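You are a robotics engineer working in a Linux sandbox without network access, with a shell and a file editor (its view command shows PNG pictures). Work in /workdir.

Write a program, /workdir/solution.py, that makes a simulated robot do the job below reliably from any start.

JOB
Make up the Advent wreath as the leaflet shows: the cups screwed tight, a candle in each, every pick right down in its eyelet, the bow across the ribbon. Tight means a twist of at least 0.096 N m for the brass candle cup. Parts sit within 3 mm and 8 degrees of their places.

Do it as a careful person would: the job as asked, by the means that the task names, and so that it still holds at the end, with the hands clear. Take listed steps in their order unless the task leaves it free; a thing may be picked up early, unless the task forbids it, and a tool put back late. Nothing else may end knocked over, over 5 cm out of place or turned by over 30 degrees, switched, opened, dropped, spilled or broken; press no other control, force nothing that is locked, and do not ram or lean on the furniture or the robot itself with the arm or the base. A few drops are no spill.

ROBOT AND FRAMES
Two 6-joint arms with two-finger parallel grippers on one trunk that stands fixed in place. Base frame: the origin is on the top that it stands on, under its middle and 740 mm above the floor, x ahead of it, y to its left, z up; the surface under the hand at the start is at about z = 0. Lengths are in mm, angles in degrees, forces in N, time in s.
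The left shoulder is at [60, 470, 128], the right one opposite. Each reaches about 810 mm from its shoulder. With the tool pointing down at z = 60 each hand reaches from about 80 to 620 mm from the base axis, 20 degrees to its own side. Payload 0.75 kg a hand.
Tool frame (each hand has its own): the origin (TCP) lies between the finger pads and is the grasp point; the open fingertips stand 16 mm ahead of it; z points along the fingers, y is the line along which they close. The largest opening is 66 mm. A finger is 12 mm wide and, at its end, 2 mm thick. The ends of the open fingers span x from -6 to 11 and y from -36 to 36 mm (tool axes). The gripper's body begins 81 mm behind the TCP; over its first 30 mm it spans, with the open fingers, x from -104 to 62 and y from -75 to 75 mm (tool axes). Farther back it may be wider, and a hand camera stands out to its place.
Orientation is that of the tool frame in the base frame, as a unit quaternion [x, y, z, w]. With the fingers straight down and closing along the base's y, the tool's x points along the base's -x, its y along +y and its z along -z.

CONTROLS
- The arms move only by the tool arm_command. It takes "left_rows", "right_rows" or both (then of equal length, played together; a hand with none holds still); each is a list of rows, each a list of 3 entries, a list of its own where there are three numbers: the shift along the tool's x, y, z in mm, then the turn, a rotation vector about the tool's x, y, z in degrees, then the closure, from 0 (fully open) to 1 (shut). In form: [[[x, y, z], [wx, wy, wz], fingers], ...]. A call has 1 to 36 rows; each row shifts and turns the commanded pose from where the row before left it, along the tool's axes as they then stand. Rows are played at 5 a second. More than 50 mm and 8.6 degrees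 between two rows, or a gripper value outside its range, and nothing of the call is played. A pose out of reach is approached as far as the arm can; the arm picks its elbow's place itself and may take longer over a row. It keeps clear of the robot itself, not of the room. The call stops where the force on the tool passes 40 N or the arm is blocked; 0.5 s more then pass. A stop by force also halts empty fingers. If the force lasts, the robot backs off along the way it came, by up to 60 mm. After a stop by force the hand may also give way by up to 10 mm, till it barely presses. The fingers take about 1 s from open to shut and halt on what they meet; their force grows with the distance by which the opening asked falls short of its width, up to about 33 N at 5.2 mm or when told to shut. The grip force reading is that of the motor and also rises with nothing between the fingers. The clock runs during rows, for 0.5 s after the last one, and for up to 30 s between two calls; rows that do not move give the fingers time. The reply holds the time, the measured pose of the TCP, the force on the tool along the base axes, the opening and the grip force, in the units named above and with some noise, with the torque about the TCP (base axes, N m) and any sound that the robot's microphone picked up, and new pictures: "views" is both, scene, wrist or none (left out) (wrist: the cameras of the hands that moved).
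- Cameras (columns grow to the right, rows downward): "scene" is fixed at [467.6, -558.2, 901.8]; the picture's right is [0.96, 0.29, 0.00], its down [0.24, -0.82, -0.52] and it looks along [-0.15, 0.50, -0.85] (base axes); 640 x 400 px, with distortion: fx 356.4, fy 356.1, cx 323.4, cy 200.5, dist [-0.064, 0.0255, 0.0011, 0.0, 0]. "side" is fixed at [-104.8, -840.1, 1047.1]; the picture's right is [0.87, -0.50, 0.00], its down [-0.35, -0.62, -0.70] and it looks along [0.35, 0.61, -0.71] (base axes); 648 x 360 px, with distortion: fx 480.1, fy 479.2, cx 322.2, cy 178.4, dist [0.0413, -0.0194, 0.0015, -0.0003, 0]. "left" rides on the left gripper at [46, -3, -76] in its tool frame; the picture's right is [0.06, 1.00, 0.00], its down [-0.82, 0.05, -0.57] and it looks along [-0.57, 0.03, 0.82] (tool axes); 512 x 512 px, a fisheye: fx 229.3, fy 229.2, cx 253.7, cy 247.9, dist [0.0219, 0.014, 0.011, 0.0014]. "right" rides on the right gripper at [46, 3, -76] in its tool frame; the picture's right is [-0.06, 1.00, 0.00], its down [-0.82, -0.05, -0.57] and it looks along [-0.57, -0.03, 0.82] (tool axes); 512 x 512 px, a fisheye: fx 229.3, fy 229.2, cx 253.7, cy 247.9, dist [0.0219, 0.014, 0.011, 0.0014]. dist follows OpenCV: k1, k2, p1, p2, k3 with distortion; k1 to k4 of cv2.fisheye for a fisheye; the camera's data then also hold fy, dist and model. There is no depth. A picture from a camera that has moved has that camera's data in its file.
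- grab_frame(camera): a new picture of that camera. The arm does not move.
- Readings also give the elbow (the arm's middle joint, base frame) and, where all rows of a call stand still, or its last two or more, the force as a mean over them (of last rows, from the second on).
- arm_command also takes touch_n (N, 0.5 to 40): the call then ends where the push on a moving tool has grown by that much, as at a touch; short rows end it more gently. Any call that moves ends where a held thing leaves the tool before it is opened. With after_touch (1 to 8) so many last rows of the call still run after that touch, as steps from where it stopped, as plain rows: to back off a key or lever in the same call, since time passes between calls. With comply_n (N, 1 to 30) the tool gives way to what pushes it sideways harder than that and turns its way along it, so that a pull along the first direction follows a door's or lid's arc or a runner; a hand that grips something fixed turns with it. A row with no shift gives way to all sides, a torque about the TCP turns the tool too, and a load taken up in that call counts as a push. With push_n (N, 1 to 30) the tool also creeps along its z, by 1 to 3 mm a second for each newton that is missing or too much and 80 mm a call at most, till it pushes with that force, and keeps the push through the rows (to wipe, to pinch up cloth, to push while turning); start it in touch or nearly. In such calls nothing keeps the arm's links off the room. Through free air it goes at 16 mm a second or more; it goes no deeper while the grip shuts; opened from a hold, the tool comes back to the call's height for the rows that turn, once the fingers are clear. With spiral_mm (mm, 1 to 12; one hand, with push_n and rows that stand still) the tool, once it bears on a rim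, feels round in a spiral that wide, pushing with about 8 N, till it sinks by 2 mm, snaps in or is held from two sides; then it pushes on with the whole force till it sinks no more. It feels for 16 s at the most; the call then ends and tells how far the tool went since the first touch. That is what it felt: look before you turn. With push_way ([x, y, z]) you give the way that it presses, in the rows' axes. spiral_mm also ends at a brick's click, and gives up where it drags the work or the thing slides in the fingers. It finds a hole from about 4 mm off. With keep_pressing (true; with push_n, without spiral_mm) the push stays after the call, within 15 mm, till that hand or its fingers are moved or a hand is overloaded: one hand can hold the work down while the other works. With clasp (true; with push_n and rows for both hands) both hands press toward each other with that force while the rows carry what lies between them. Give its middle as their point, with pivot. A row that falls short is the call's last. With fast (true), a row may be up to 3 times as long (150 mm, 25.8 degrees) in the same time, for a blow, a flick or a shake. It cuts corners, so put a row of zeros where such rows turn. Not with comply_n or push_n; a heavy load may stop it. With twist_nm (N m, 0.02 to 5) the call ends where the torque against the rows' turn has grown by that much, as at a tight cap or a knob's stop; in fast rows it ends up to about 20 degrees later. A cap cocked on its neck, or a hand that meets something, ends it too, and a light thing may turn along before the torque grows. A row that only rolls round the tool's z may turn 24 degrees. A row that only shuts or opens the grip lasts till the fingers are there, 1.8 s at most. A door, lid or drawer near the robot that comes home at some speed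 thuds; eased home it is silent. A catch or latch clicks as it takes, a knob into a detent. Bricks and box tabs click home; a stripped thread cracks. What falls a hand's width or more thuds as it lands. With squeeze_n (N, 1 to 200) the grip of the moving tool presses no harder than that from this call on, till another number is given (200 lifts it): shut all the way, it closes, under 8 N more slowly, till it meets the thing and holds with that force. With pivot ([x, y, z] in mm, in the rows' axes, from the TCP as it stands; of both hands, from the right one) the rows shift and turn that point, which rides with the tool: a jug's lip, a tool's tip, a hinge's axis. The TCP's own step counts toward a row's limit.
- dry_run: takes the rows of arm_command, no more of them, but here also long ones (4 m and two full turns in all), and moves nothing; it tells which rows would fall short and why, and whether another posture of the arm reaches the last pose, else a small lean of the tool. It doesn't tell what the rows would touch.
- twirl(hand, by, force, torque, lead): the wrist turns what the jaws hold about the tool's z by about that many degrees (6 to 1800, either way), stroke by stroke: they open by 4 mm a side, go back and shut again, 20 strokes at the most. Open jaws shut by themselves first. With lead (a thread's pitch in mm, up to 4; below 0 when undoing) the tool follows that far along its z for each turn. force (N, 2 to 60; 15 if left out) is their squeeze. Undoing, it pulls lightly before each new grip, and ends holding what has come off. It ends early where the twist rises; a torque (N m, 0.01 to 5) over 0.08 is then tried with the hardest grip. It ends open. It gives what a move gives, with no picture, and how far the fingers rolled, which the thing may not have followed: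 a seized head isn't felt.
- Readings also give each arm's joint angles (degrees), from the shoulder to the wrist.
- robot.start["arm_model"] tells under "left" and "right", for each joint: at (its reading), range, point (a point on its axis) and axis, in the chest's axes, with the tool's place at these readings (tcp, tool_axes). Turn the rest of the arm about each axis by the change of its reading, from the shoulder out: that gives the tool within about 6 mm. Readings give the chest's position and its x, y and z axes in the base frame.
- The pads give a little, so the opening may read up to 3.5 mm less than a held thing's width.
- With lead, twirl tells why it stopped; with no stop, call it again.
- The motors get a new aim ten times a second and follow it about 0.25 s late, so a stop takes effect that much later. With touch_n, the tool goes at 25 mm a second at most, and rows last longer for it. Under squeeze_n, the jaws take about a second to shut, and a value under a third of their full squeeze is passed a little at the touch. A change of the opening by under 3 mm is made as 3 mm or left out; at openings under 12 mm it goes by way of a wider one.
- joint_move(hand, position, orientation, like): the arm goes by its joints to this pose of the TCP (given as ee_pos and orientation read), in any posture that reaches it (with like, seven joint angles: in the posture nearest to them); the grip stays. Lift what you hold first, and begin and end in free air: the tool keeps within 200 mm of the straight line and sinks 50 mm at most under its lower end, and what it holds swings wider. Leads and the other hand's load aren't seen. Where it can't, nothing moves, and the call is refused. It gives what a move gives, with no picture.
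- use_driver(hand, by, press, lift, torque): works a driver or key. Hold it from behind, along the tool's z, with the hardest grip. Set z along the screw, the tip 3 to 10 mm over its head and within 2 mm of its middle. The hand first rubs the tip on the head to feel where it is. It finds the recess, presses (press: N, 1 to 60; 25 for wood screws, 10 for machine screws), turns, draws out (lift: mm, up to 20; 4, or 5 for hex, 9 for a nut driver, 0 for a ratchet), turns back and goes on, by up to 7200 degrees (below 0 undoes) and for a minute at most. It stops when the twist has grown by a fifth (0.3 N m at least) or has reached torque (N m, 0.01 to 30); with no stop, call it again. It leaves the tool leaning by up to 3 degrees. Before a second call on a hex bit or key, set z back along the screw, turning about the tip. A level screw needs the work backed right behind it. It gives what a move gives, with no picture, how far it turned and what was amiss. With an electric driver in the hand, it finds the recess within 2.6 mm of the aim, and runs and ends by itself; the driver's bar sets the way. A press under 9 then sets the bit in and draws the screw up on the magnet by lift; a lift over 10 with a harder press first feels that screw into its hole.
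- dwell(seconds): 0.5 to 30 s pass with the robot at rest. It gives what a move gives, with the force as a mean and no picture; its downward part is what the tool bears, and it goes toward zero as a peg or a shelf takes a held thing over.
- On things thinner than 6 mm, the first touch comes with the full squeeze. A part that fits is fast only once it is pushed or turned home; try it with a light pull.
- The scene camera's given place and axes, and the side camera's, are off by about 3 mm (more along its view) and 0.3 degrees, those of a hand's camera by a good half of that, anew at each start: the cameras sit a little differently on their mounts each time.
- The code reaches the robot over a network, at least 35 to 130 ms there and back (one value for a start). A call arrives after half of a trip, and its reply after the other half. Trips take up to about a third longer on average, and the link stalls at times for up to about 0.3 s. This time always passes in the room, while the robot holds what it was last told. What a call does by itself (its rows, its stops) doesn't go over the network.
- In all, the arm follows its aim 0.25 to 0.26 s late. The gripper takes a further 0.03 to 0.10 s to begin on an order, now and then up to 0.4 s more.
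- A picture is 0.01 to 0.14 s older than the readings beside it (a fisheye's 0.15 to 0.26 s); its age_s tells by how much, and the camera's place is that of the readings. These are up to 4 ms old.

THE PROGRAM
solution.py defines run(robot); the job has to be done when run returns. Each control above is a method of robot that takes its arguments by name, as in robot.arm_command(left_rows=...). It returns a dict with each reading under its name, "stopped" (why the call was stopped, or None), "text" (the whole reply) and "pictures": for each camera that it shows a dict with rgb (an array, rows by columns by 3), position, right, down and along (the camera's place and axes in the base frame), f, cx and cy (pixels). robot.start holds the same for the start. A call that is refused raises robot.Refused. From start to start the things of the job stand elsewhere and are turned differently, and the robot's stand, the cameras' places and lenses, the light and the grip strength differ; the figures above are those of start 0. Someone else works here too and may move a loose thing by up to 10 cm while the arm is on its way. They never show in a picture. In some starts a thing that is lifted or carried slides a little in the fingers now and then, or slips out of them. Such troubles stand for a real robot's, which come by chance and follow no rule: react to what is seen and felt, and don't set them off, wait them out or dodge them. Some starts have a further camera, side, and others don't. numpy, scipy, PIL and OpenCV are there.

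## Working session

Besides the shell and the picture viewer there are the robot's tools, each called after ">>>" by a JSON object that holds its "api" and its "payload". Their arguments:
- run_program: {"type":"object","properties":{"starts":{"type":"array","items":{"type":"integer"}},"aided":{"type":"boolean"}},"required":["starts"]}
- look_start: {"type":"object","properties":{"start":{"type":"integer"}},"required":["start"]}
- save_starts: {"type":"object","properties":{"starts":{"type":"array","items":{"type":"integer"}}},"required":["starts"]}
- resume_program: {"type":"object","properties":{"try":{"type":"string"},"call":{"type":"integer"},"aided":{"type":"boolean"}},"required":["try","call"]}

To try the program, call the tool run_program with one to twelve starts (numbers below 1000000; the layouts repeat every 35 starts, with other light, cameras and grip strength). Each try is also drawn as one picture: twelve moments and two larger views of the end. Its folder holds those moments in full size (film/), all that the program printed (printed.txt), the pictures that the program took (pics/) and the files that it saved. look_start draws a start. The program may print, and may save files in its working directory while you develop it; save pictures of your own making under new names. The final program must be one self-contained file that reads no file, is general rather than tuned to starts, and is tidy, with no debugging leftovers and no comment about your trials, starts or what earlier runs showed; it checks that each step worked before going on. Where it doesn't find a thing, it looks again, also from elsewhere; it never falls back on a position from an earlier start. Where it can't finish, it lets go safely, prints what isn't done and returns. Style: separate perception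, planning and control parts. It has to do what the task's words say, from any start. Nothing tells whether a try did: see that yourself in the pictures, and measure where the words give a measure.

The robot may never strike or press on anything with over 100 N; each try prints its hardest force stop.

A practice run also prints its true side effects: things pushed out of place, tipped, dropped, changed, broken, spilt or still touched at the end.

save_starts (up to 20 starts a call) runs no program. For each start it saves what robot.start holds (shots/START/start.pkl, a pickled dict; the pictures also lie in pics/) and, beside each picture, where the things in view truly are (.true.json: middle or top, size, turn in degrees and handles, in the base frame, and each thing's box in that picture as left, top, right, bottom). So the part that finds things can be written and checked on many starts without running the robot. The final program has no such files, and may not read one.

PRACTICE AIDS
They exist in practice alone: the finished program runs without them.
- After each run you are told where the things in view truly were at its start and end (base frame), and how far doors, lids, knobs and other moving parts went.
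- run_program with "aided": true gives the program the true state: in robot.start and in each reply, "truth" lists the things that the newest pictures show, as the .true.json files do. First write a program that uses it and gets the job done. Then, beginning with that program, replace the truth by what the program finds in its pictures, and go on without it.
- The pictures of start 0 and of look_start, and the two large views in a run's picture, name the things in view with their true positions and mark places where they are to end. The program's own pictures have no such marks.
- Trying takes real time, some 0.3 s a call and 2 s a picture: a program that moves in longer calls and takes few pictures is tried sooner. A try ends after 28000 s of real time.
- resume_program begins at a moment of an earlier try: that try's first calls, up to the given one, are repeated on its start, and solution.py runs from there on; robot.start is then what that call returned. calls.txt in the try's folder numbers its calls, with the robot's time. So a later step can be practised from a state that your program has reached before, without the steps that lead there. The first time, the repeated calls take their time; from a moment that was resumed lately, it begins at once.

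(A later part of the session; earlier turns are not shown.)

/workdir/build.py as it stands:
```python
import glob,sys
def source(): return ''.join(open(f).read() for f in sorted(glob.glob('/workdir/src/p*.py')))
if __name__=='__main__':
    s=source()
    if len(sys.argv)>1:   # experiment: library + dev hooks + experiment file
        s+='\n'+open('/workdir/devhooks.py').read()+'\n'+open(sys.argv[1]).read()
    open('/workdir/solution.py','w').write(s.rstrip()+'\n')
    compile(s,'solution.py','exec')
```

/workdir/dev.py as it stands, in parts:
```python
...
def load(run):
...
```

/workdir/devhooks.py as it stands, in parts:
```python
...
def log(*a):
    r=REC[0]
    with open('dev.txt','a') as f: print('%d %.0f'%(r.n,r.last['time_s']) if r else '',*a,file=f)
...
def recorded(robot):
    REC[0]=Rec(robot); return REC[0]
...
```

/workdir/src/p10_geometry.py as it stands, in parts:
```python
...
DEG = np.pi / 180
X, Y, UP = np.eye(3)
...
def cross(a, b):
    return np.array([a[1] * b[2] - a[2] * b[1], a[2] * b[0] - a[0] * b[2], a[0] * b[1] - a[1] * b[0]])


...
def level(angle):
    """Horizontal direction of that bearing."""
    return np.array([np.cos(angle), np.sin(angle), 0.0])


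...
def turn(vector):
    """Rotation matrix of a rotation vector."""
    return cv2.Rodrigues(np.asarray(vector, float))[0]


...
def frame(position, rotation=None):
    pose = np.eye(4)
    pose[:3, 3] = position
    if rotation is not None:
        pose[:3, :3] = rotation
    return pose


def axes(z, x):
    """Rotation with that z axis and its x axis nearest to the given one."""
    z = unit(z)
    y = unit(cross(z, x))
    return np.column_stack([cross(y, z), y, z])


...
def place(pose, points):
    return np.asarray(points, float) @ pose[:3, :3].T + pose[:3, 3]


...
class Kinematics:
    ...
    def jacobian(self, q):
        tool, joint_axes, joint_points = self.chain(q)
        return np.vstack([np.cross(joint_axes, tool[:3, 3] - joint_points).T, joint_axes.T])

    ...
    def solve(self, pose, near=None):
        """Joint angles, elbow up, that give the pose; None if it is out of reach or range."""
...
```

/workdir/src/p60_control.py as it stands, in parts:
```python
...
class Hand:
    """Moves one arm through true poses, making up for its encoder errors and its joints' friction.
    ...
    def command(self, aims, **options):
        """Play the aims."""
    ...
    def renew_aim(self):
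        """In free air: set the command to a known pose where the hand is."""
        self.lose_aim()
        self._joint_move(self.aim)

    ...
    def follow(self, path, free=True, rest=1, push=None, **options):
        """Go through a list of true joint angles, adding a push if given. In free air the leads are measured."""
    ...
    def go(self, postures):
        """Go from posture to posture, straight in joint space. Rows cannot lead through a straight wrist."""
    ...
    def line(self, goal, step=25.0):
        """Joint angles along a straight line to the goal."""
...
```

View /workdir/v/a.png

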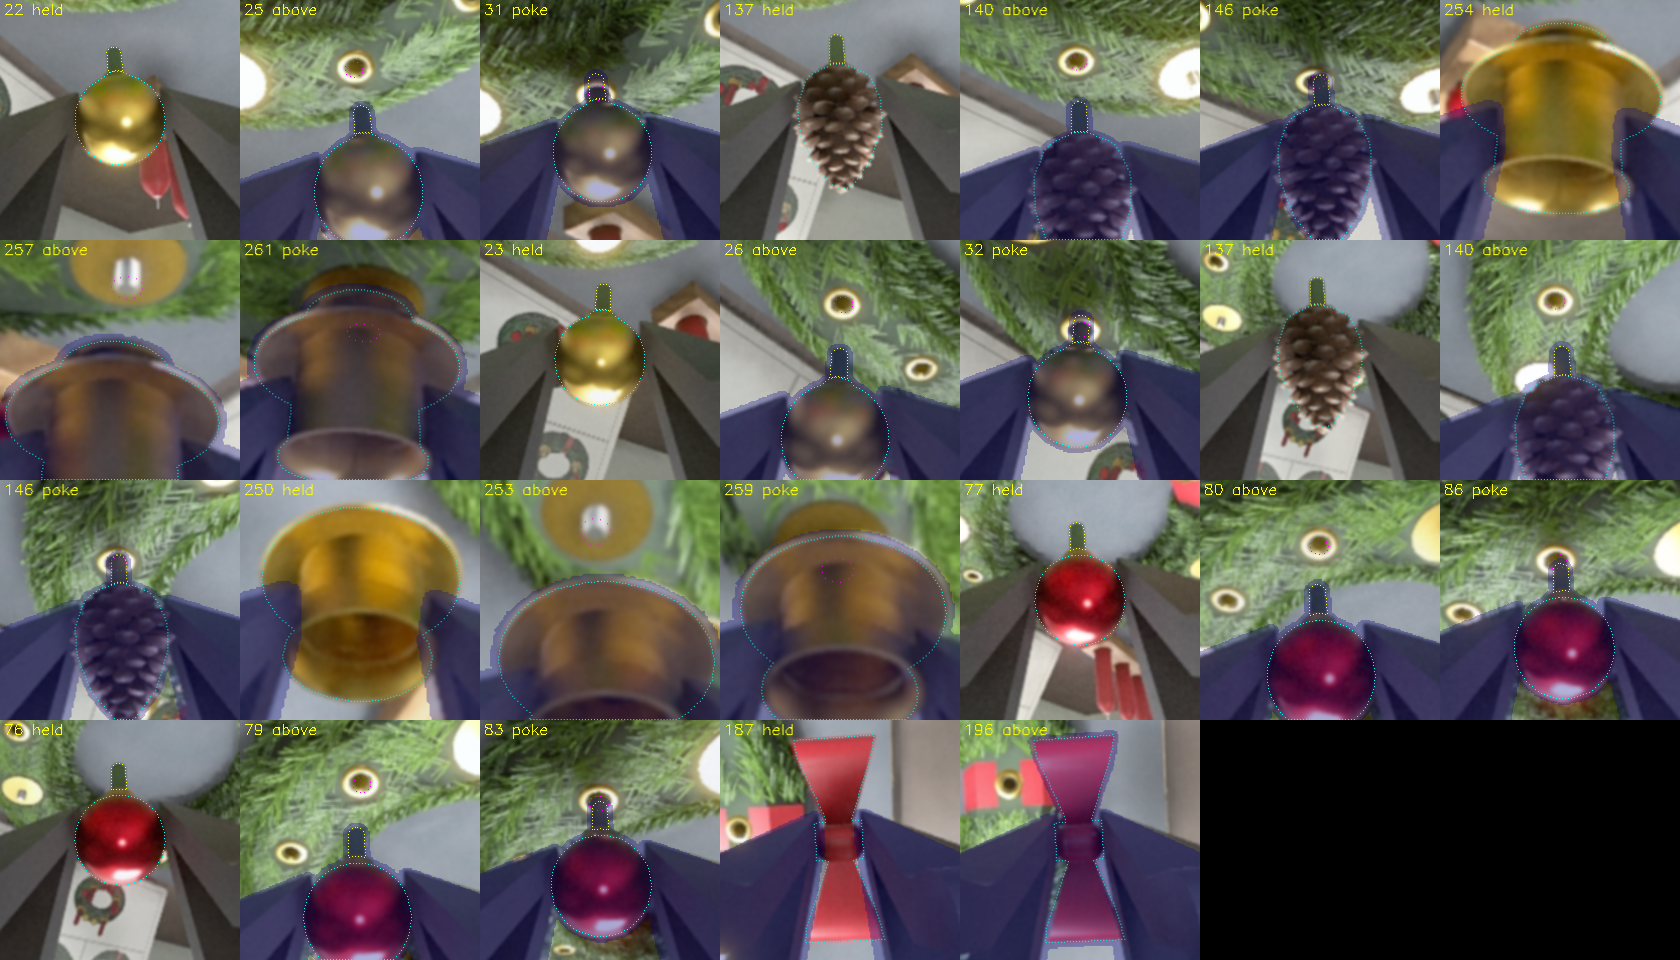

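```bash
cd /workdir && cat runs/017_start3/dev.txt | cut -c1-130 | sed 's/, / /g' | head -100
```

```text
5 8 still [-0.0 -0.01 0.02 -0.0 -0.01 -0.0] [-0.01 -0.01 0.0 0.0 0.0 0.0]
6 8 still [-0.0 -0.02 0.04 -0.01 -0.02 -0.01] [-0.01 -0.01 0.0 0.0 0.0 0.0]
7 9 still [-0.0 -0.03 0.06 -0.01 -0.03 -0.01] [-0.01 -0.01 0.0 0.0 0.0 0.0]
8 10 still [-0.0 -0.04 0.07 -0.01 -0.04 -0.02] [-0.01 0.0 0.04 0.0 -0.1 0.0]
9 10 turn [-0.01 -0.12 0.25 -0.01 -0.29 -0.03] [0.02 0.0 0.32 0.1 -0.5 -0.1]
10 11 turn [-0.01 -0.2 0.43 -0.01 -0.53 -0.04] [0.02 -0.02 0.4 0.1 -0.6 -0.1]
11 12 turn [-0.01 -0.29 0.61 -0.01 -0.78 -0.04] [-0.01 -0.02 0.6 0.2 -0.9 -0.3]
12 13 turn [-0.01 -0.37 0.79 -0.01 -1.02 -0.05] [-0.01 -0.03 0.6 0.2 -1.0 -0.3]
13 14 turn [-0.01 -0.45 0.97 -0.01 -1.27 -0.06] [-0.09 -0.02 0.8 0.3 -1.2 -0.6]
14 14 turn [-0.02 -0.53 1.14 -0.01 -1.51 -0.07] [-0.1 0.0 0.9 0.3 -1.3 -0.6]
15 15 turn [-0.02 -0.62 1.32 -0.0 -1.76 -0.08] [-0.1 0.0 0.9 0.3 -1.3 -0.6]
16 16 turn [-0.02 -0.7 1.5 -0.0 -2.0 -0.09] [-0.11 0.0 1.3 0.2 -1.8 -0.6]
17 16 turn [-0.02 -0.78 1.67 -0.0 -2.25 -0.1] [-0.09 -0.03 1.87 0.4 -2.5 -0.8]
18 17 turn [-0.02 -0.86 1.85 -0.0 -2.49 -0.11] [-0.12 0.0 2.04 0.6 -2.7 -0.9]
19 18 turn [-0.03 -0.94 2.02 0.0 -2.74 -0.12] [-0.12 0.0 2.04 0.6 -2.7 -0.9]
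20 19 turn [-0.03 -1.02 2.2 0.0 -2.98 -0.12] [-0.12 0.0 2.04 0.6 -2.7 -0.9]
21 20 turn [-0.03 -1.1 2.37 0.0 -3.23 -0.13] [-0.12 -0.02 2.6 0.4 -3.5 -0.9]
22 20 turn [-0.03 -1.18 2.55 0.0 -3.47 -0.14] [-0.13 -0.01 2.6 0.4 -3.5 -0.9]
23 21 turn [-0.03 -1.11 2.41 -0.0 -3.25 -0.14] [-0.13 -0.01 2.6 0.4 -3.5 -0.9]
24 22 turn [-0.03 -1.05 2.27 -0.01 -3.02 -0.14] [-0.13 -0.01 2.6 0.4 -3.5 -0.9]
25 23 turn [-0.03 -0.99 2.13 -0.02 -2.8 -0.14] [-0.13 -0.01 2.6 0.4 -3.5 -0.9]
26 23 turn [-0.03 -0.93 1.99 -0.03 -2.57 -0.15] [-0.13 -0.04 2.63 -0.1 -3.2 -0.6]
27 24 turn [-0.03 -0.86 1.86 -0.04 -2.35 -0.15] [-0.13 -0.04 2.63 -0.1 -3.2 -0.6]
28 25 turn [-0.03 -0.8 1.72 -0.04 -2.12 -0.15] [-0.09 -0.01 2.6 0.1 -2.2 -0.7]
29 26 turn [-0.03 -0.73 1.58 -0.05 -1.9 -0.15] [-0.09 -0.01 2.6 0.1 -2.2 -0.7]
30 26 turn [-0.03 -0.67 1.44 -0.06 -1.68 -0.15] [-0.09 -0.01 2.6 0.1 -2.2 -0.7]
31 27 turn [-0.04 -0.6 1.3 -0.07 -1.45 -0.15] [-0.13 -0.02 2.33 0.4 -1.7 -0.9]
32 28 turn [-0.04 -0.54 1.16 -0.07 -1.23 -0.15] [-0.12 0.0 2.3 0.4 -1.5 -1.0]
33 29 turn [-0.04 -0.47 1.02 -0.08 -1.0 -0.15] [-0.12 0.0 2.3 0.4 -1.5 -1.0]
34 30 turn [-0.04 -0.41 0.88 -0.09 -0.78 -0.15] [-0.12 0.0 2.3 0.4 -1.5 -1.0]
35 30 turn [-0.04 -0.34 0.74 -0.1 -0.55 -0.16] [-0.12 0.0 2.3 0.4 -1.5 -1.0]
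36 31 turn [-0.04 -0.28 0.6 -0.1 -0.33 -0.16] [-0.13 -0.0 1.81 0.0 -0.7 -0.7]
37 32 shift [-0.04 -0.34 0.49 -0.11 -0.17 -0.16] [-0.13 -0.02 1.77 0.0 -0.6 -0.7]
38 32 shift [-0.04 -0.4 0.39 -0.11 -0.0 -0.16] [-0.13 0.0 1.7 0.0 -0.4 -0.7]
39 33 shift [-0.04 -0.46 0.29 -0.11 0.16 -0.17] [-0.13 -0.01 1.64 0.0 -0.3 -0.7]
40 34 shift [-0.04 -0.51 0.19 -0.12 0.32 -0.17] [-0.13 -0.02 1.54 0.0 -0.1 -0.7]
41 35 shift [-0.04 -0.57 0.08 -0.12 0.48 -0.17] [-0.13 -0.04 1.55 0.0 -0.1 -0.7]
42 36 shift [-0.04 -0.63 -0.02 -0.13 0.64 -0.18] [-0.13 -0.02 1.05 0.0 0.2 -0.7]
43 36 shift [-0.05 -0.69 -0.13 -0.13 0.81 -0.18] [-0.11 -0.0 1.03 -0.1 0.4 -0.7]
44 37 shift [-0.05 -0.74 -0.24 -0.13 0.97 -0.19] [-0.11 -0.0 1.03 -0.1 0.4 -0.7]
45 38 shift [-0.05 -0.8 -0.34 -0.14 1.13 -0.19] [-0.11 -0.01 0.9 -0.1 0.6 -0.7]
46 39 shift [-0.05 -0.86 -0.45 -0.14 1.3 -0.19] [-0.13 -0.01 0.85 0.2 0.8 -0.8]
47 39 shift [-0.05 -0.91 -0.56 -0.14 1.46 -0.2] [-0.13 -0.03 0.74 0.5 1.0 -1.1]
48 40 shift [-0.05 -0.97 -0.67 -0.15 1.62 -0.2] [-0.13 -0.04 0.42 0.5 1.3 -1.1]
49 41 shift [-0.05 -1.02 -0.78 -0.15 1.79 -0.2] [-0.13 -0.02 0.4 0.5 1.4 -1.1]
50 42 shift [-0.05 -1.07 -0.89 -0.16 1.95 -0.21] [-0.13 -0.02 0.4 0.5 1.5 -1.1]
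51 42 shift [-0.05 -1.04 -0.74 -0.16 1.77 -0.21] [-0.13 -0.05 0.3 0.5 1.5 -1.1]
52 43 shift [-0.06 -1.0 -0.59 -0.16 1.58 -0.22] [-0.13 -0.02 0.3 0.5 1.5 -1.1]
53 44 shift [-0.06 -0.96 -0.45 -0.16 1.4 -0.22] [-0.13 0.0 0.3 0.5 1.2 -1.1]
54 45 shift [-0.06 -0.93 -0.3 -0.17 1.22 -0.23] [-0.13 0.0 0.3 0.5 1.1 -1.1]
55 46 shift [-0.06 -0.89 -0.16 -0.17 1.03 -0.24] [-0.13 0.0 0.3 0.5 1.0 -1.1]
56 46 shift [-0.06 -0.85 -0.01 -0.17 0.85 -0.24] [-0.13 -0.02 0.28 0.5 0.6 -1.1]
57 47 shift [-0.06 -0.81 0.13 -0.17 0.67 -0.25] [-0.15 0.0 0.3 0.5 0.5 -1.1]
58 48 shift [-0.06 -0.77 0.28 -0.18 0.48 -0.25] [-0.14 -0.02 0.35 0.5 0.3 -1.1]
59 48 shift [-0.06 -0.73 0.42 -0.18 0.3 -0.26] [-0.16 -0.01 0.6 0.5 0.1 -1.1]
60 49 shift [-0.07 -0.69 0.56 -0.18 0.12 -0.26] [-0.16 -0.02 0.64 0.5 0.0 -1.1]
61 50 shift [-0.07 -0.65 0.7 -0.18 -0.06 -0.27] [-0.13 -0.0 1.0 0.5 -0.3 -1.1]
62 51 shift [-0.07 -0.61 0.84 -0.19 -0.25 -0.27] [-0.18 -0.04 1.14 0.5 -0.5 -1.1]
63 52 shift [-0.07 -0.56 0.98 -0.19 -0.43 -0.28] [-0.18 -0.02 1.11 0.5 -0.5 -1.1]
64 52 shift [-0.07 -0.52 1.12 -0.19 -0.61 -0.29] [-0.18 -0.01 1.22 0.5 -0.7 -1.1]
65 53 dither [-0.07 -0.73 0.65 -0.2 0.07 -0.29] [-0.17 -0.0 1.2 0.5 -0.3 -1.1]
66 54 dither [-0.07 -0.54 1.15 -0.2 -0.63 -0.29] [-0.18 -0.05 1.25 0.5 -0.7 -1.1]
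67 54 dither [-0.07 -0.75 0.69 -0.2 0.05 -0.3] [-0.17 -0.02 1.32 0.5 -0.4 -1.1]
68 55 dither [-0.08 -0.55 1.19 -0.21 -0.65 -0.3] [-0.16 0.0 1.3 0.5 -0.8 -1.1]
69 56 dither [-0.08 -0.77 0.73 -0.21 0.03 -0.31] [-0.16 -0.01 1.33 0.5 -0.4 -1.1]
70 57 dither [-0.08 -0.57 1.23 -0.21 -0.67 -0.31] [-0.17 0.0 1.3 0.5 -0.7 -1.1]
71 58 dither [-0.08 -0.79 0.76 -0.22 0.01 -0.32] [-0.15 -0.04 1.35 0.3 -0.3 -1.1]
72 58 dither [-0.08 -0.59 1.26 -0.22 -0.69 -0.32] [-0.15 0.0 1.4 0.3 -0.7 -1.1]
73 59 shoulder [-0.08 0.01 1.26 -0.22 -0.69 -0.32] [-0.14 -0.01 1.8 0.4 -1.3 -1.2]
74 60 shoulder [-0.08 -0.59 1.26 -0.22 -0.69 -0.32] [-0.15 0.0 1.8 0.4 -0.7 -1.4]
75 61 shoulder [-0.08 0.01 1.26 -0.22 -0.69 -0.32] [-0.17 -0.04 1.85 0.3 -1.3 -1.4]
76 62 shoulder [-0.08 -0.59 1.26 -0.22 -0.69 -0.32] [-0.13 -0.0 1.86 0.2 -1.0 -1.4]
77 62 shoulder [-0.08 0.01 1.26 -0.22 -0.69 -0.32] [-0.15 0.03 1.87 0.2 -1.1 -1.3]
78 63 shoulder [-0.08 -0.59 1.26 -0.22 -0.69 -0.32] [-0.16 0.05 1.84 0.3 -1.1 -1.3]
79 64 shoulder [-0.08 0.01 1.26 -0.22 -0.69 -0.32] [-0.14 0.05 1.86 0.1 -1.1 -1.2]
80 64 shoulder [-0.08 -0.59 1.26 -0.22 -0.69 -0.32] [-0.15 0.1 1.8 0.3 -1.1 -1.4]
81 65 jm [0.07 -0.59 1.41 -0.07 -0.54 -0.17] [-0.15 0.04 1.83 0.2 -0.5 -1.3]
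82 66 jm [0.22 -0.59 1.56 0.08 -0.39 -0.02] [-0.14 0.07 1.8 0.3 -0.2 -1.1]
83 67 jm [0.37 -0.59 1.71 0.23 -0.24 0.13] [-0.13 0.04 1.81 0.2 -0.3 -0.4]
84 68 jm [0.52 -0.59 1.86 0.38 -0.09 0.28] [-0.16 0.08 1.9 0.7 -0.4 -0.4]
85 68 jm [0.67 -0.59 2.01 0.53 0.06 0.43] [-0.07 0.05 2.3 0.7 -0.6 -0.2]
86 69 jm [0.82 -0.59 2.16 0.68 0.21 0.58] [0.09 0.03 2.35 0.9 -0.3 0.0]
87 70 jm [0.97 -0.59 2.31 0.83 0.36 0.73] [0.18 0.1 2.33 1.0 0.3 0.0]
88 71 jm [1.12 -0.59 2.46 0.98 0.51 0.88] [0.28 0.07 2.4 1.1 0.2 0.1]
89 71 jm [0.97 -0.59 2.31 0.83 0.36 0.73] [0.29 0.1 2.5 1.2 0.3 0.1]
90 72 jm [0.82 -0.59 2.16 0.68 0.21 0.58] [0.31 0.07 2.5 1.0 0.2 0.0]
91 73 jm [0.67 -0.59 2.01 0.53 0.06 0.43] [0.31 0.06 2.5 1.1 0.0 -0.4]
92 74 jm [0.52 -0.59 1.86 0.38 -0.09 0.28] [0.31 0.04 2.5 1.1 -0.1 -0.5]
93 74 jm [0.37 -0.59 1.71 0.23 -0.24 0.13] [0.29 0.05 2.5 0.4 -0.4 -0.5]
94 75 jm [0.22 -0.59 1.56 0.08 -0.39 -0.02] [0.2 0.04 2.31 0.4 -0.3 -0.5]
95 76 jm [0.07 -0.59 1.41 -0.07 -0.54 -0.17] [0.04 0.04 2.02 0.3 -0.3 -0.5]
96 77 jm [-0.08 -0.59 1.26 -0.22 -0.69 -0.32] [-0.13 0.05 2.0 0.1 -0.9 -0.9]
97 77 still [-0.08 -0.6 1.28 -0.22 -0.7 -0.33] [-0.13 0.06 2.0 0.0 -1.1 -0.9]
98 78 still [-0.08 -0.61 1.3 -0.22 -0.71 -0.33] [-0.13 0.05 2.0 0.0 -1.1 -0.9]
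99 79 still [-0.08 -0.62 1.32 -0.23 -0.72 -0.34] [-0.13 0.05 2.0 0.0 -1.1 -0.9]
```

```bash
cd /workdir && cat > e10.py <<'EOF'
def run(robot):
    r=recorded(robot); h=Hand(r,'right'); h.renew_aim()
    l=Hand(r,'left'); l.renew_aim(); l.go([l.rest_posture])
    rng=np.random.default_rng(int(robot.start['pictures']['left']['rgb'].astype(int).sum()))
    tipl=np.array([16,0,40.]); rec=[]
    def creep(dp,rest=0):
        a=h.aim+np.linalg.solve(h.kin.jacobian(h.aim),np.r_[dp,0,0,0]); h.command([a]*(1+rest))
    for rad,lean in ((440,30),(520,25),(600,33),(660,42)):
        o=level(52*DEG); s=cross(UP,o); B=np.array([o,s,UP]); R=turn(cross(o,UP)*lean*DEG)@axes(-UP,-o)
        for rep in range(4):
          for var in 'ABC':
            goal=h.kin.shoulder*(1,1,0)+o*rad+UP*90+rng.normal(size=3)*2
            at=lambda p: frame(p-R@tipl,R)
            gap=lambda: B@(place(h.pose,tipl)-goal)
            if rep==0 and var=='A': h.go([h.kin.solve(at(goal+UP*60))])
            tr_=[]
            if var=='A':   # follow with lead flips
                h.follow(h.line(at(goal+UP*22),6))
                for z in (12,7,3,0,-3): h.follow(h.line(at(goal+UP*z),3)); tr_.append(gap())
            else:
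                h.follow(h.line(at(goal+UP*24+s*8),6)); h.follow(h.line(at(goal+UP*15+s*3.5),3)); tr_.append(gap())
                for z,share in ((10,.6),(6,.8),(3,.8),(0,.7),(-3,.7)):
                    g=gap(); d=np.array([-g[0]*share,-g[1]*share,min(z-g[2],-1)]); d[0]=np.clip(d[0],.3*d[2],-.3*d[2]); d[1]=min(d[1],0)
                    creep(d@B,rest=var=='C'); tr_.append(gap())
            rec.append((rad,var,np.array(tr_))); log(rad,var,*tr_)
    pickle.dump(rec,open('rec.pkl','wb'))
EOF
python build.py e10.py
```

```text
(no output)
```

>>> {"api": "run_program", "payload": {"starts": [1,3,4], "aided": true}}

```text
start 1: the program ran to its end; ended at 416 s after 327 calls; force stops 0; side effects: none; picture: runs/018_start1/film.png
truly, at the start (base frame, mm): fir ring middle [359.0, -42.0, 32.0], turned 1.0 degrees; advent candle middle [455.0, 168.0, 63.0], turned -90.0 degrees; advent candle middle [454.0, 228.0, 63.0], turned -90.0 degrees; advent candle middle [454.0, 288.0, 63.0], turned -90.0 degrees; advent candle middle [453.0, 348.0, 63.0], turned -90.0 degrees; red bauble pick middle [437.0, -202.0, 40.0], turned -90.0 degrees; pine cone pick middle [438.0, -282.0, 45.0], turned -90.0 degrees; gold bauble pick middle [473.0, -365.0, 38.0], turned -100.0 degrees; gold bauble pick middle [347.0, -203.0, 40.0], turned -90.0 degrees; red bauble pick middle [348.0, -283.0, 40.0], turned -90.0 degrees; pine cone pick middle [349.0, -363.0, 45.0], turned -90.0 degrees; stiff bow pick middle [206.0, -284.0, 30.0], turned 68.0 degrees; brass candle cup middle [344.0, 205.0, 28.0], turned 148.0 degrees; brass candle cup middle [379.0, 327.0, 28.0], turned 170.0 degrees; brass candle cup middle [194.0, 210.0, 28.0], turned 54.0 degrees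; brass candle cup middle [217.0, 317.0, 28.0], turned 124.0 degrees
truly, at the end (base frame, mm): fir ring middle [359.0, -42.0, 32.0], turned 1.0 degrees; advent candle middle [455.0, 168.0, 63.0], turned -90.0 degrees; advent candle middle [454.0, 228.0, 63.0], turned -90.0 degrees; advent candle middle [454.0, 288.0, 63.0], turned -90.0 degrees; advent candle middle [453.0, 348.0, 63.0], turned -90.0 degrees; red bauble pick middle [437.0, -202.0, 40.0], turned -90.0 degrees; pine cone pick middle [438.0, -282.0, 45.0], turned -90.0 degrees; gold bauble pick middle [473.0, -365.0, 38.0], turned -100.0 degrees; gold bauble pick middle [347.0, -203.0, 40.0], turned -90.0 degrees; red bauble pick middle [348.0, -283.0, 40.0], turned -90.0 degrees; pine cone pick middle [349.0, -363.0, 45.0], turned -90.0 degrees; stiff bow pick middle [206.0, -284.0, 30.0], turned 68.0 degrees; brass candle cup middle [344.0, 205.0, 28.0], turned 148.0 degrees; brass candle cup middle [379.0, 327.0, 28.0], turned 170.0 degrees; brass candle cup middle [194.0, 210.0, 28.0], turned 54.0 degrees; brass candle cup middle [217.0, 317.0, 28.0], turned 124.0 degrees

start 3: the program ran to its end; ended at 382 s after 327 calls; force stops 0; side effects: none; picture: runs/018_start3/film.png
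truly, at the start (base frame, mm): fir ring middle [350.0, -16.0, 32.0], turned -89.0 degrees; advent candle middle [429.0, 166.0, 63.0], turned -89.0 degrees; advent candle middle [428.0, 226.0, 63.0], turned -89.0 degrees; advent candle middle [426.0, 286.0, 63.0], turned -89.0 degrees; advent candle middle [425.0, 346.0, 63.0], turned -89.0 degrees; red bauble pick middle [416.0, -205.0, 40.0], turned -89.0 degrees; pine cone pick middle [418.0, -285.0, 45.0], turned -89.0 degrees; gold bauble pick middle [420.0, -365.0, 40.0], turned -89.0 degrees; gold bauble pick middle [326.0, -206.0, 40.0], turned -89.0 degrees; red bauble pick middle [328.0, -286.0, 40.0], turned -89.0 degrees; pine cone pick middle [369.0, -337.0, 43.0], turned -119.0 degrees; stiff bow pick middle [198.0, -299.0, 30.0], turned 100.0 degrees; brass candle cup middle [367.0, 196.0, 28.0], turned -93.0 degrees; brass candle cup middle [367.0, 307.0, 28.0], turned -84.0 degrees; brass candle cup middle [255.0, 197.0, 28.0], turned 73.0 degrees; brass candle cup middle [174.0, 318.0, 28.0], turned -136.0 degrees
truly, at the end (base frame, mm): fir ring middle [350.0, -16.0, 32.0], turned -89.0 degrees; advent candle middle [429.0, 166.0, 63.0], turned -89.0 degrees; advent candle middle [428.0, 226.0, 63.0], turned -89.0 degrees; advent candle middle [426.0, 286.0, 63.0], turned -89.0 degrees; advent candle middle [425.0, 346.0, 63.0], turned -89.0 degrees; red bauble pick middle [416.0, -205.0, 40.0], turned -89.0 degrees; pine cone pick middle [418.0, -285.0, 45.0], turned -89.0 degrees; gold bauble pick middle [420.0, -365.0, 40.0], turned -89.0 degrees; gold bauble pick middle [326.0, -206.0, 40.0], turned -89.0 degrees; red bauble pick middle [328.0, -286.0, 40.0], turned -89.0 degrees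; pine cone pick middle [369.0, -337.0, 43.0], turned -119.0 degrees; stiff bow pick middle [198.0, -299.0, 30.0], turned 100.0 degrees; brass candle cup middle [367.0, 196.0, 28.0], turned -93.0 degrees; brass candle cup middle [367.0, 307.0, 28.0], turned -84.0 degrees; brass candle cup middle [255.0, 197.0, 28.0], turned 73.0 degrees; brass candle cup middle [174.0, 318.0, 28.0], turned -136.0 degrees

start 4: the program ran to its end; ended at 412 s after 327 calls; force stops 0; side effects: none; picture: runs/018_start4/film.png
truly, at the start (base frame, mm): fir ring middle [353.0, 18.0, 32.0], turned -90.0 degrees; advent candle middle [436.0, 198.0, 63.0], turned -90.0 degrees; advent candle middle [435.0, 258.0, 63.0], turned -90.0 degrees; advent candle middle [435.0, 318.0, 63.0], turned -90.0 degrees; advent candle middle [435.0, 378.0, 63.0], turned -90.0 degrees; red bauble pick middle [416.0, -172.0, 40.0], turned -90.0 degrees; pine cone pick middle [417.0, -252.0, 45.0], turned -90.0 degrees; gold bauble pick middle [417.0, -332.0, 40.0], turned -90.0 degrees; gold bauble pick middle [303.0, -163.0, 38.0], turned -145.0 degrees; red bauble pick middle [306.0, -254.0, 39.0], turned 119.0 degrees; pine cone pick middle [365.0, -314.0, 43.0], turned -64.0 degrees; stiff bow pick middle [162.0, -216.0, 18.0], turned -107.0 degrees; brass candle cup middle [355.0, 207.0, 28.0], turned -9.0 degrees; brass candle cup middle [388.0, 358.0, 28.0], turned 84.0 degrees; brass candle cup middle [262.0, 255.0, 28.0], turned -109.0 degrees; brass candle cup middle [210.0, 331.0, 28.0], turned 64.0 degrees
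truly, at the end (base frame, mm): fir ring middle [353.0, 18.0, 32.0], turned -90.0 degrees; advent candle middle [436.0, 198.0, 63.0], turned -90.0 degrees; advent candle middle [435.0, 258.0, 63.0], turned -90.0 degrees; advent candle middle [435.0, 318.0, 63.0], turned -90.0 degrees; advent candle middle [435.0, 378.0, 63.0], turned -90.0 degrees; red bauble pick middle [416.0, -172.0, 40.0], turned -90.0 degrees; pine cone pick middle [417.0, -252.0, 45.0], turned -90.0 degrees; gold bauble pick middle [417.0, -332.0, 40.0], turned -90.0 degrees; gold bauble pick middle [303.0, -163.0, 38.0], turned -145.0 degrees; red bauble pick middle [306.0, -254.0, 39.0], turned 119.0 degrees; pine cone pick middle [365.0, -314.0, 43.0], turned -64.0 degrees; stiff bow pick middle [162.0, -216.0, 18.0], turned -107.0 degrees; brass candle cup middle [355.0, 207.0, 28.0], turned -9.0 degrees; brass candle cup middle [388.0, 358.0, 28.0], turned 84.0 degrees; brass candle cup middle [262.0, 255.0, 28.0], turned -109.0 degrees; brass candle cup middle [210.0, 331.0, 28.0], turned 64.0 degrees
```

```bash
cd /workdir && cat > t31.py <<'EOF'
import pickle,glob,numpy as np,sys
np.set_printoptions(precision=2,suppress=True,linewidth=200)
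R=sum([pickle.load(open(f,'rb')) for f in glob.glob(f'runs/{sys.argv[1]}*/rec.pkl')],[])
for rad in sorted({r for r,_,_ in R}):
  for var in sorted({v for _,v,_ in R}):
    T=[t for r,v,t in R if r==rad and v==var]
    e=np.array([[np.interp(0,-t[:,2],t[:,k]) for k in (0,1)] for t in T]); st=np.array([np.diff(t[-4:,2]) for t in T])
    print(rad,var,'mean',e.mean(0),'rms',np.sqrt((e**2).mean(0)),'steps',st.mean(),st.std().round(2),st.max().round(1),'lat steps',np.array([np.diff(t[-3:,:2],axis=0) for t in T]).reshape(-1,2).std(0))
EOF
python t31.py 018; sed -n '13,24p;37,42p' runs/018_start3/dev.txt
```

```text
440 A mean [ 0.01 -0.23] rms [0.27 0.55] steps -3.2502608375737387 1.15 0.0 lat steps [0.76 1.21]
440 B mean [-0.06 -0.05] rms [0.47 0.33] steps -3.106691016580783 1.04 -0.0 lat steps [0.72 0.29]
440 C mean [-0.14 -0.16] rms [0.34 0.38] steps -2.9481644146968224 1.02 -1.1 lat steps [0.61 0.31]
520 A mean [-0.1  -0.11] rms [0.53 0.69] steps -3.4433653278027054 1.15 -0.8 lat steps [1.01 1.15]
520 B mean [-0.13 -0.25] rms [0.37 0.59] steps -3.053951726294139 0.67 -1.8 lat steps [0.63 0.39]
520 C mean [-0.01 -0.2 ] rms [0.4  0.53] steps -3.0556245407832368 1.04 -0.5 lat steps [0.77 0.36]
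600 A mean [ 0.04 -0.25] rms [0.76 0.63] steps -3.296152977195068 2.82 3.7 lat steps [1.56 1.01]
600 B mean [0.05 0.02] rms [0.4  0.21] steps -2.8845193268354 0.98 -0.4 lat steps [0.5 0.4]
600 C mean [-0.06 -0.24] rms [0.29 0.39] steps -3.0397262709891177 1.43 -0.2 lat steps [0.51 0.28]
660 A mean [ 0.12 -0.12] rms [0.54 0.57] steps -3.318156237545144 2.28 2.0 lat steps [1.28 1.14]
660 B mean [-0.25 -0.31] rms [0.45 0.43] steps -3.0328413119773487 1.03 0.3 lat steps [0.54 0.28]
660 C mean [-0.13 -0.12] rms [0.31 0.36] steps -3.1430487378051204 1.23 -0.2 lat steps [0.42 0.31]
91 110 520 A [-0.1 -1.2 11.6] [-0.4  0.2  6.7] [-0.5  0.8  4.2] [ 0.1  0.2 -1.5] [ 0.1  1.7 -2.3]
98 117 520 B [-0.3  2.5 15.4] [-0.6  1.1  9.8] [0.3 0.5 6.3] [0.4 0.3 3.3] [-0.6  0.5 -0.5] [ 0.3 -0.5 -2.7]
105 125 520 C [ 0.5  4.2 15.7] [0.3 1.6 9.7] [-0.4  0.4  6. ] [-0.4  0.4  2.9] [-0.1  0.3  0.2] [ 0.5 -0.  -3.4]
111 133 520 A [-0.8  0.4 11.4] [0.2 0.9 6.8] [ 0.  -1.4  2.8] [ 0.2 -0.4  0.4] [-0.1  1.7 -2.3]
118 140 520 B [ 0.6  3.4 15.7] [-0.4  1.4 10.9] [-0.2  0.2  6.1] [0.2 0.3 2.8] [-0.6  0.5  0.2] [-0.3  0.2 -3.3]
125 148 520 C [-0.3  3.9 15.2] [-0.2  1.4 11.2] [-0.5  0.1  5.7] [0.7 0.2 2.7] [-0.3  0.1  0. ] [-0.   0.  -2.6]
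131 156 520 A [-0.   0.2 11.8] [-0.5 -0.9  8. ] [-0.8  0.1  2.1] [-0.5  0.5  0. ] [ 1.   0.7 -2.1]
138 163 520 B [-0.   3.4 14.9] [ 0.1  0.7 11. ] [0.2 0.3 5.7] [-0.1  0.4  2.4] [ 0.  -0.   0.4] [-0.8 -0.2 -2.3]
145 171 520 C [-0.7  3.4 14.9] [-0.1  0.1 10.6] [0.1 0.2 5. ] [0.2 0.1 4.2] [ 0.1  0.1 -1.1] [-1.  -0.1 -3.5]
151 179 520 A [ 0.6 -0.6 13.1] [ 0.4 -1.5  6.3] [ 0.2 -1.   2.7] [-0.6  0.9 -0.8] [ 0.1 -0.1 -3.4]
158 186 520 B [ 0.   4.  14.7] [-0.1  1.  10.2] [-0.1  0.9  5.9] [-0.3 -0.   2.9] [-0.  -0.  -0.1] [ 0.1  0.2 -2.8]
165 194 520 C [ 0.4  4.5 15.7] [ 0.   1.1 10. ] [-0.   1.   5.9] [-0.2 -0.2  3.1] [ 0.3 -0.2  0. ] [ 0.3 -0.3 -2.9]
253 298 660 A [ 0.5  1.4 12.8] [-0.6  0.5  6.7] [-0.4 -0.4  2.3] [ 0.1 -0.5  0.2] [ 0.1  1.6 -2.5]
260 305 660 B [ 0.2  3.2 15.7] [-0.   1.3 10.7] [-0.  -0.6  5.7] [ 0.  -0.6  3. ] [ 0.2 -0.5 -0.1] [ 0.5 -0.7 -2.5]
267 313 660 C [ 0.7  2.9 14.2] [0.2 0.5 9.4] [-0.1  0.3  7.1] [-0.2 -0.2  3. ] [-0.1 -0.2  0.2] [ 0.2 -0.2 -3.6]
273 321 660 A [ 0.3 -1.8 13.2] [-0.  -0.1  6.2] [-0.4 -0.1  1.3] [ 0.4  0.7 -0.2] [ 0.4 -0.2 -1.9]
280 328 660 B [-0.3  4.8 13.8] [ 0.   1.6 12.2] [-0.2  0.3  5.2] [0.2 0.  3.5] [-0.4 -0.1  0.1] [ 0.6 -0.1 -3.1]
287 336 660 C [ 0.7  3.  16.8] [-0.2  0.5  9.2] [-0.5  0.3  5.8] [0.3 0.4 3.1] [0.  0.5 0.8] [ 0.2 -0.5 -3. ]
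```

```bash
cd /workdir && grep -v "examine\|poke" runs/016_start4/dev.txt | cut -c1-260 | tail -32; cat runs/013_start1/printed.txt | cut -c1-200 | tail -30; python - <<'EOF'
from dev import load
for r in ('016_start4','016_start7','016_start3','015_start3'):
    for n,name,kw,e in load(r):
        if e.get('stopped') or 'sound' in str([k for k in e if k!='text']) : print(r,n,name,e.get('stopped'),{k:v for k,v in e.items() if 'sound' in k})
print(e['text'])
EOF
```

```text
29 68 misfit 0.34374803200982834 [357.4  15.6   3.1]
58 113 survey red  [ 420. -175.   52.] T0 q0.80; red  [ 307. -255.   50.] T0 q0.81; cand [444. 315.  61.] T0 q0.82; cand [444. 376.  63.] T0 q0.83; cand [445. 256.  64.] T0 q0.81; cand [ 168. -203.   27.] T106 q0.50; cand [444. 195.  63.] T0 q0.83; bow [ 165. 
58 113 ===== red bauble 5
66 164 grasp right cost 0.5 True 0.0 25.0
69 174    hover red bauble [ 420.9 -173.4   47.8] T0 q0.89
71 177    at [-2.6 -2.4 -2.5]
73 180    closed r [ 418.7 -175.4   52.5] F [-0.3 -0.8  2.5] op 27.1 23.2 
77 187    held moved [ 0.4  0.7 -2.7 -0.3  0.4 -2.6] tip [14.9  0.3 35.4] q 0.80
77 187    held red bauble [-0.3  0.7  2.8] T155 q0.80
80 191    seat 5 [0, 5, 6] [332.  -75.4  44.4] ring [356.2  15.9   3.1]
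86 199    TRUE red bauble pick [328.0, -70.0, 69.0] yaw -76.0 tilt 5 [42.0, 96.0] [([353.0, 18.0, 32.0], -90.0)]
160 308    down 11.0 [ 2.   0.8 -6.6] [-1.5 -2.   5.6]
161 310    down 14.0 [ 3.6  1.1 -7.4] [-1.4  0.   6.8]
162 312    down 17.0 [ 4.3  0.8 -7.9] [0.4 0.  8. ]
163 314    down 20.0 [ 6.8  0.9 -9.8] [1.2 1.3 7.9]
164 315    push 3 [  6.9   0.9 -10.1] [ 1.8  2.3 10.9] 26.4
165 316    push 8 [  6.4   1.1 -10.4] [ 2.5  5.2 13.8] 26.4
166 318    push 14 [ -0.2   1.4 -19.4] [-0.   3.  15.4] 26.2
167 318    TRUE red bauble pick [323.0, -79.0, 58.0] yaw -62.0 tilt 52 [26.0, 91.0] [([353.0, 16.0, 32.0], -90.0)]
170 323    done red bauble [331.1 -75.1  57.2] T1 q0.82
170 323    TRUE red bauble pick [321.0, -82.0, 53.0] yaw -57.0 tilt 58 [21.0, 84.0] [([353.0, 16.0, 32.0], -90.0)]
171 324 ===== bow 4
210 402 survey cand [445. 376.  60.] T0 q0.85; cand [445. 315.  64.] T0 q0.81; cand [444. 255.  68.] T0 q0.67; cand [444. 196.  63.] T0 q0.77; red  [ 263. -292.   28.] T69 q0.84; red  [ 105. -215.   18.] T150 q0.56; cand [449. 258.  61.] T8 q0.54; cand [450. 3
349 778 survey cand [444. 195.  63.] T0 q0.83; cand [444. 256.  66.] T0 q0.70; cand [443. 315.  64.] T0 q0.78; red  [ 263. -292.   28.] T0 q0.83; cand [444. 375.  62.] T0 q0.83; cand [ 100. -221.   17.] T78 q0.52; bow [  90. -231.   11.] T176 q0.74; cand [449.
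357 819 EXC Traceback (most recent call last):
  File "solution.py", line 1636, in run
    try: probe(job,job.pick_up(kind,seat),seat)
                   ~~~~~~~~~~~^^^^^^^^^^^
  File "solution.py", line 1452, in pick_up
    raise Trouble(f"neither hand can get at the {kind.name}")
<run_path>.Trouble: neither hand can get at the bow
Traceback (most recent call last):
  File "<stdin>", line 3, in <module>
  File "/workdir/dev.py", line 25, in load
    p=sorted(glob.glob(f'/workdir/runs/{run}*/log.pkl'),key=len)[0]; out=[]
      ~~~~~~~~~~~~~~~~~~~~~~~~~~~~~~~~~~~~~~~~~~~~~~~~~~~~~~~~~~^^^
IndexError: list index out of range
```

```bash
cd /workdir && ls runs/*/log.pkl; df -h . | tail -1; ls runs/016_start4; sed -n 56,70p runs/016_start4/calls.txt | cut -c1-200; grep survey runs/016_start4/dev.txt
```

```text
runs/005_start0/log.pkl
runs/005_start12/log.pkl
runs/005_start5/log.pkl
runs/006_start0/log.pkl
runs/006_start1/log.pkl
runs/007_start0/log.pkl
runs/007_start1/log.pkl
runs/008_start0/log.pkl
runs/009_start0/log.pkl
runs/009_start1/log.pkl
runs/010_start1/log.pkl
runs/012_start1/log.pkl
runs/013_start1/log.pkl
runs/014_start0/log.pkl
runs/014_start14/log.pkl
runs/014_start18/log.pkl
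runs/014_start2/log.pkl
runs/014_start21/log.pkl
runs/014_start23/log.pkl
runs/014_start32/log.pkl
runs/014_start5/log.pkl
runs/014_start6/log.pkl
runs/014_start8/log.pkl
runs/015_start1/log.pkl
runs/015_start3/log.pkl
runs/016_start1/log.pkl
runs/016_start3/log.pkl
runs/016_start7/log.pkl
runs/017_start3/log.pkl
runs/018_start1/log.pkl
runs/018_start3/log.pkl
runs/018_start4/log.pkl
/dev/vda        252G  2.1G   80G   3% /
calls.txt
dev.txt
film.png
fit
fits.pkl
printed.txt
solution.py
views.pkl
56 110.6 s arm_command
57 112.6 s arm_command
58 113.4 s arm_command
59 144.3 s arm_command
60 147.3 s arm_command
61 148.2 s arm_command
62 152.8 s arm_command
63 153.7 s arm_command
64 161.8 s arm_command
65 163.0 s arm_command
66 163.9 s arm_command
67 167.3 s arm_command
68 173.1 s arm_command
69 174.0 s arm_command
70 175.5 s arm_command
58 113 survey red  [ 420. -175.   52.] T0 q0.80; red  [ 307. -255.   50.] T0 q0.81; cand [444. 315.  61.] T0 q0.82; cand [444. 376.  63.] T0 q0.83; cand [445. 256.  64.] T0 q0.81; cand [ 168. -203.   27.] T106 q0.50; cand [444. 195.  63.] T0 q0.83; bow [ 165. -218.   30.] T0 q0.78; cand [447. 376.  63.] T3 q0.72; cand [444. 256.  64.] T0 q0.81; cand [444. 196.  63.] T0 q0.82; cand [443. 315.  63.] T0 q0.83; cand [447. 375.  54.] T175 q0.78; cand [443. 195.  63.] T0 q0.81; cup [397. 356.  29.] T0 q0.84; cup [270. 254.  26.] T0 q0.72; cup [218. 330.  26.] T62 q0.69; gold [ 417. -335.   47.] T0 q0.70; cup [363. 205.  24.] T0 q0.74; gold [ 309. -166.   47.] T0 q0.66; pine [ 419. -254.   50.] T0 q0.68; pine [ 366. -314.   51.] T0 q0.68;
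210 402 survey cand [445. 376.  60.] T0 q0.85; cand [445. 315.  64.] T0 q0.81; cand [444. 255.  68.] T0 q0.67; cand [444. 196.  63.] T0 q0.77; red  [ 263. -292.   28.] T69 q0.84; red  [ 105. -215.   18.] T150 q0.56; cand [449. 258.  61.] T8 q0.54; cand [450. 372.  44.] T171 q0.59; cand [445. 198.  60.] T0 q0.69; cand [445. 315.  65.] T0 q0.77; cand [449. 320.  55.] T0 q0.62; cand [448. 318.  65.] T7 q0.71; cand [445. 260.  71.] T0 q0.57; cand [445. 376.  61.] T0 q0.85; cand [445. 376.  60.] T0 q0.85; cup [270. 253.  26.] T0 q0.81; cup [218. 330.  25.] T0 q0.82; cup [398. 356.  26.] T0 q0.86; cup [363. 205.  22.] T0 q0.72; gold [ 418. -335.   50.] T0 q0.70; gold [ 308. -166.   47.] T0 q0.64; pine [ 419. -253.   49.] T0 q0.71; pine [ 367. -316.   50.] T0 q0.68;
349 778 survey cand [444. 195.  63.] T0 q0.83; cand [444. 256.  66.] T0 q0.70; cand [443. 315.  64.] T0 q0.78; red  [ 263. -292.   28.] T0 q0.83; cand [444. 375.  62.] T0 q0.83; cand [ 100. -221.   17.] T78 q0.52; bow [  90. -231.   11.] T176 q0.74; cand [449. 262.  59.] T14 q0.51; cand [444. 375.  62.] T0 q0.83; cand [444. 255.  64.] T0 q0.86; cand [443. 315.  63.] T0 q0.78; cup [362. 204.  26.] T0 q0.83; cup [269. 253.  24.] T0 q0.83; cup [217. 330.  26.] T0 q0.84; cup [397. 355.  25.] T0 q0.72; gold [ 418. -335.   50.] T0 q0.69; gold [ 308. -164.   43.] T0 q0.65; pine [ 421. -254.   50.] T0 q0.73; pine [ 366. -316.   52.] T0 q0.67;
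```

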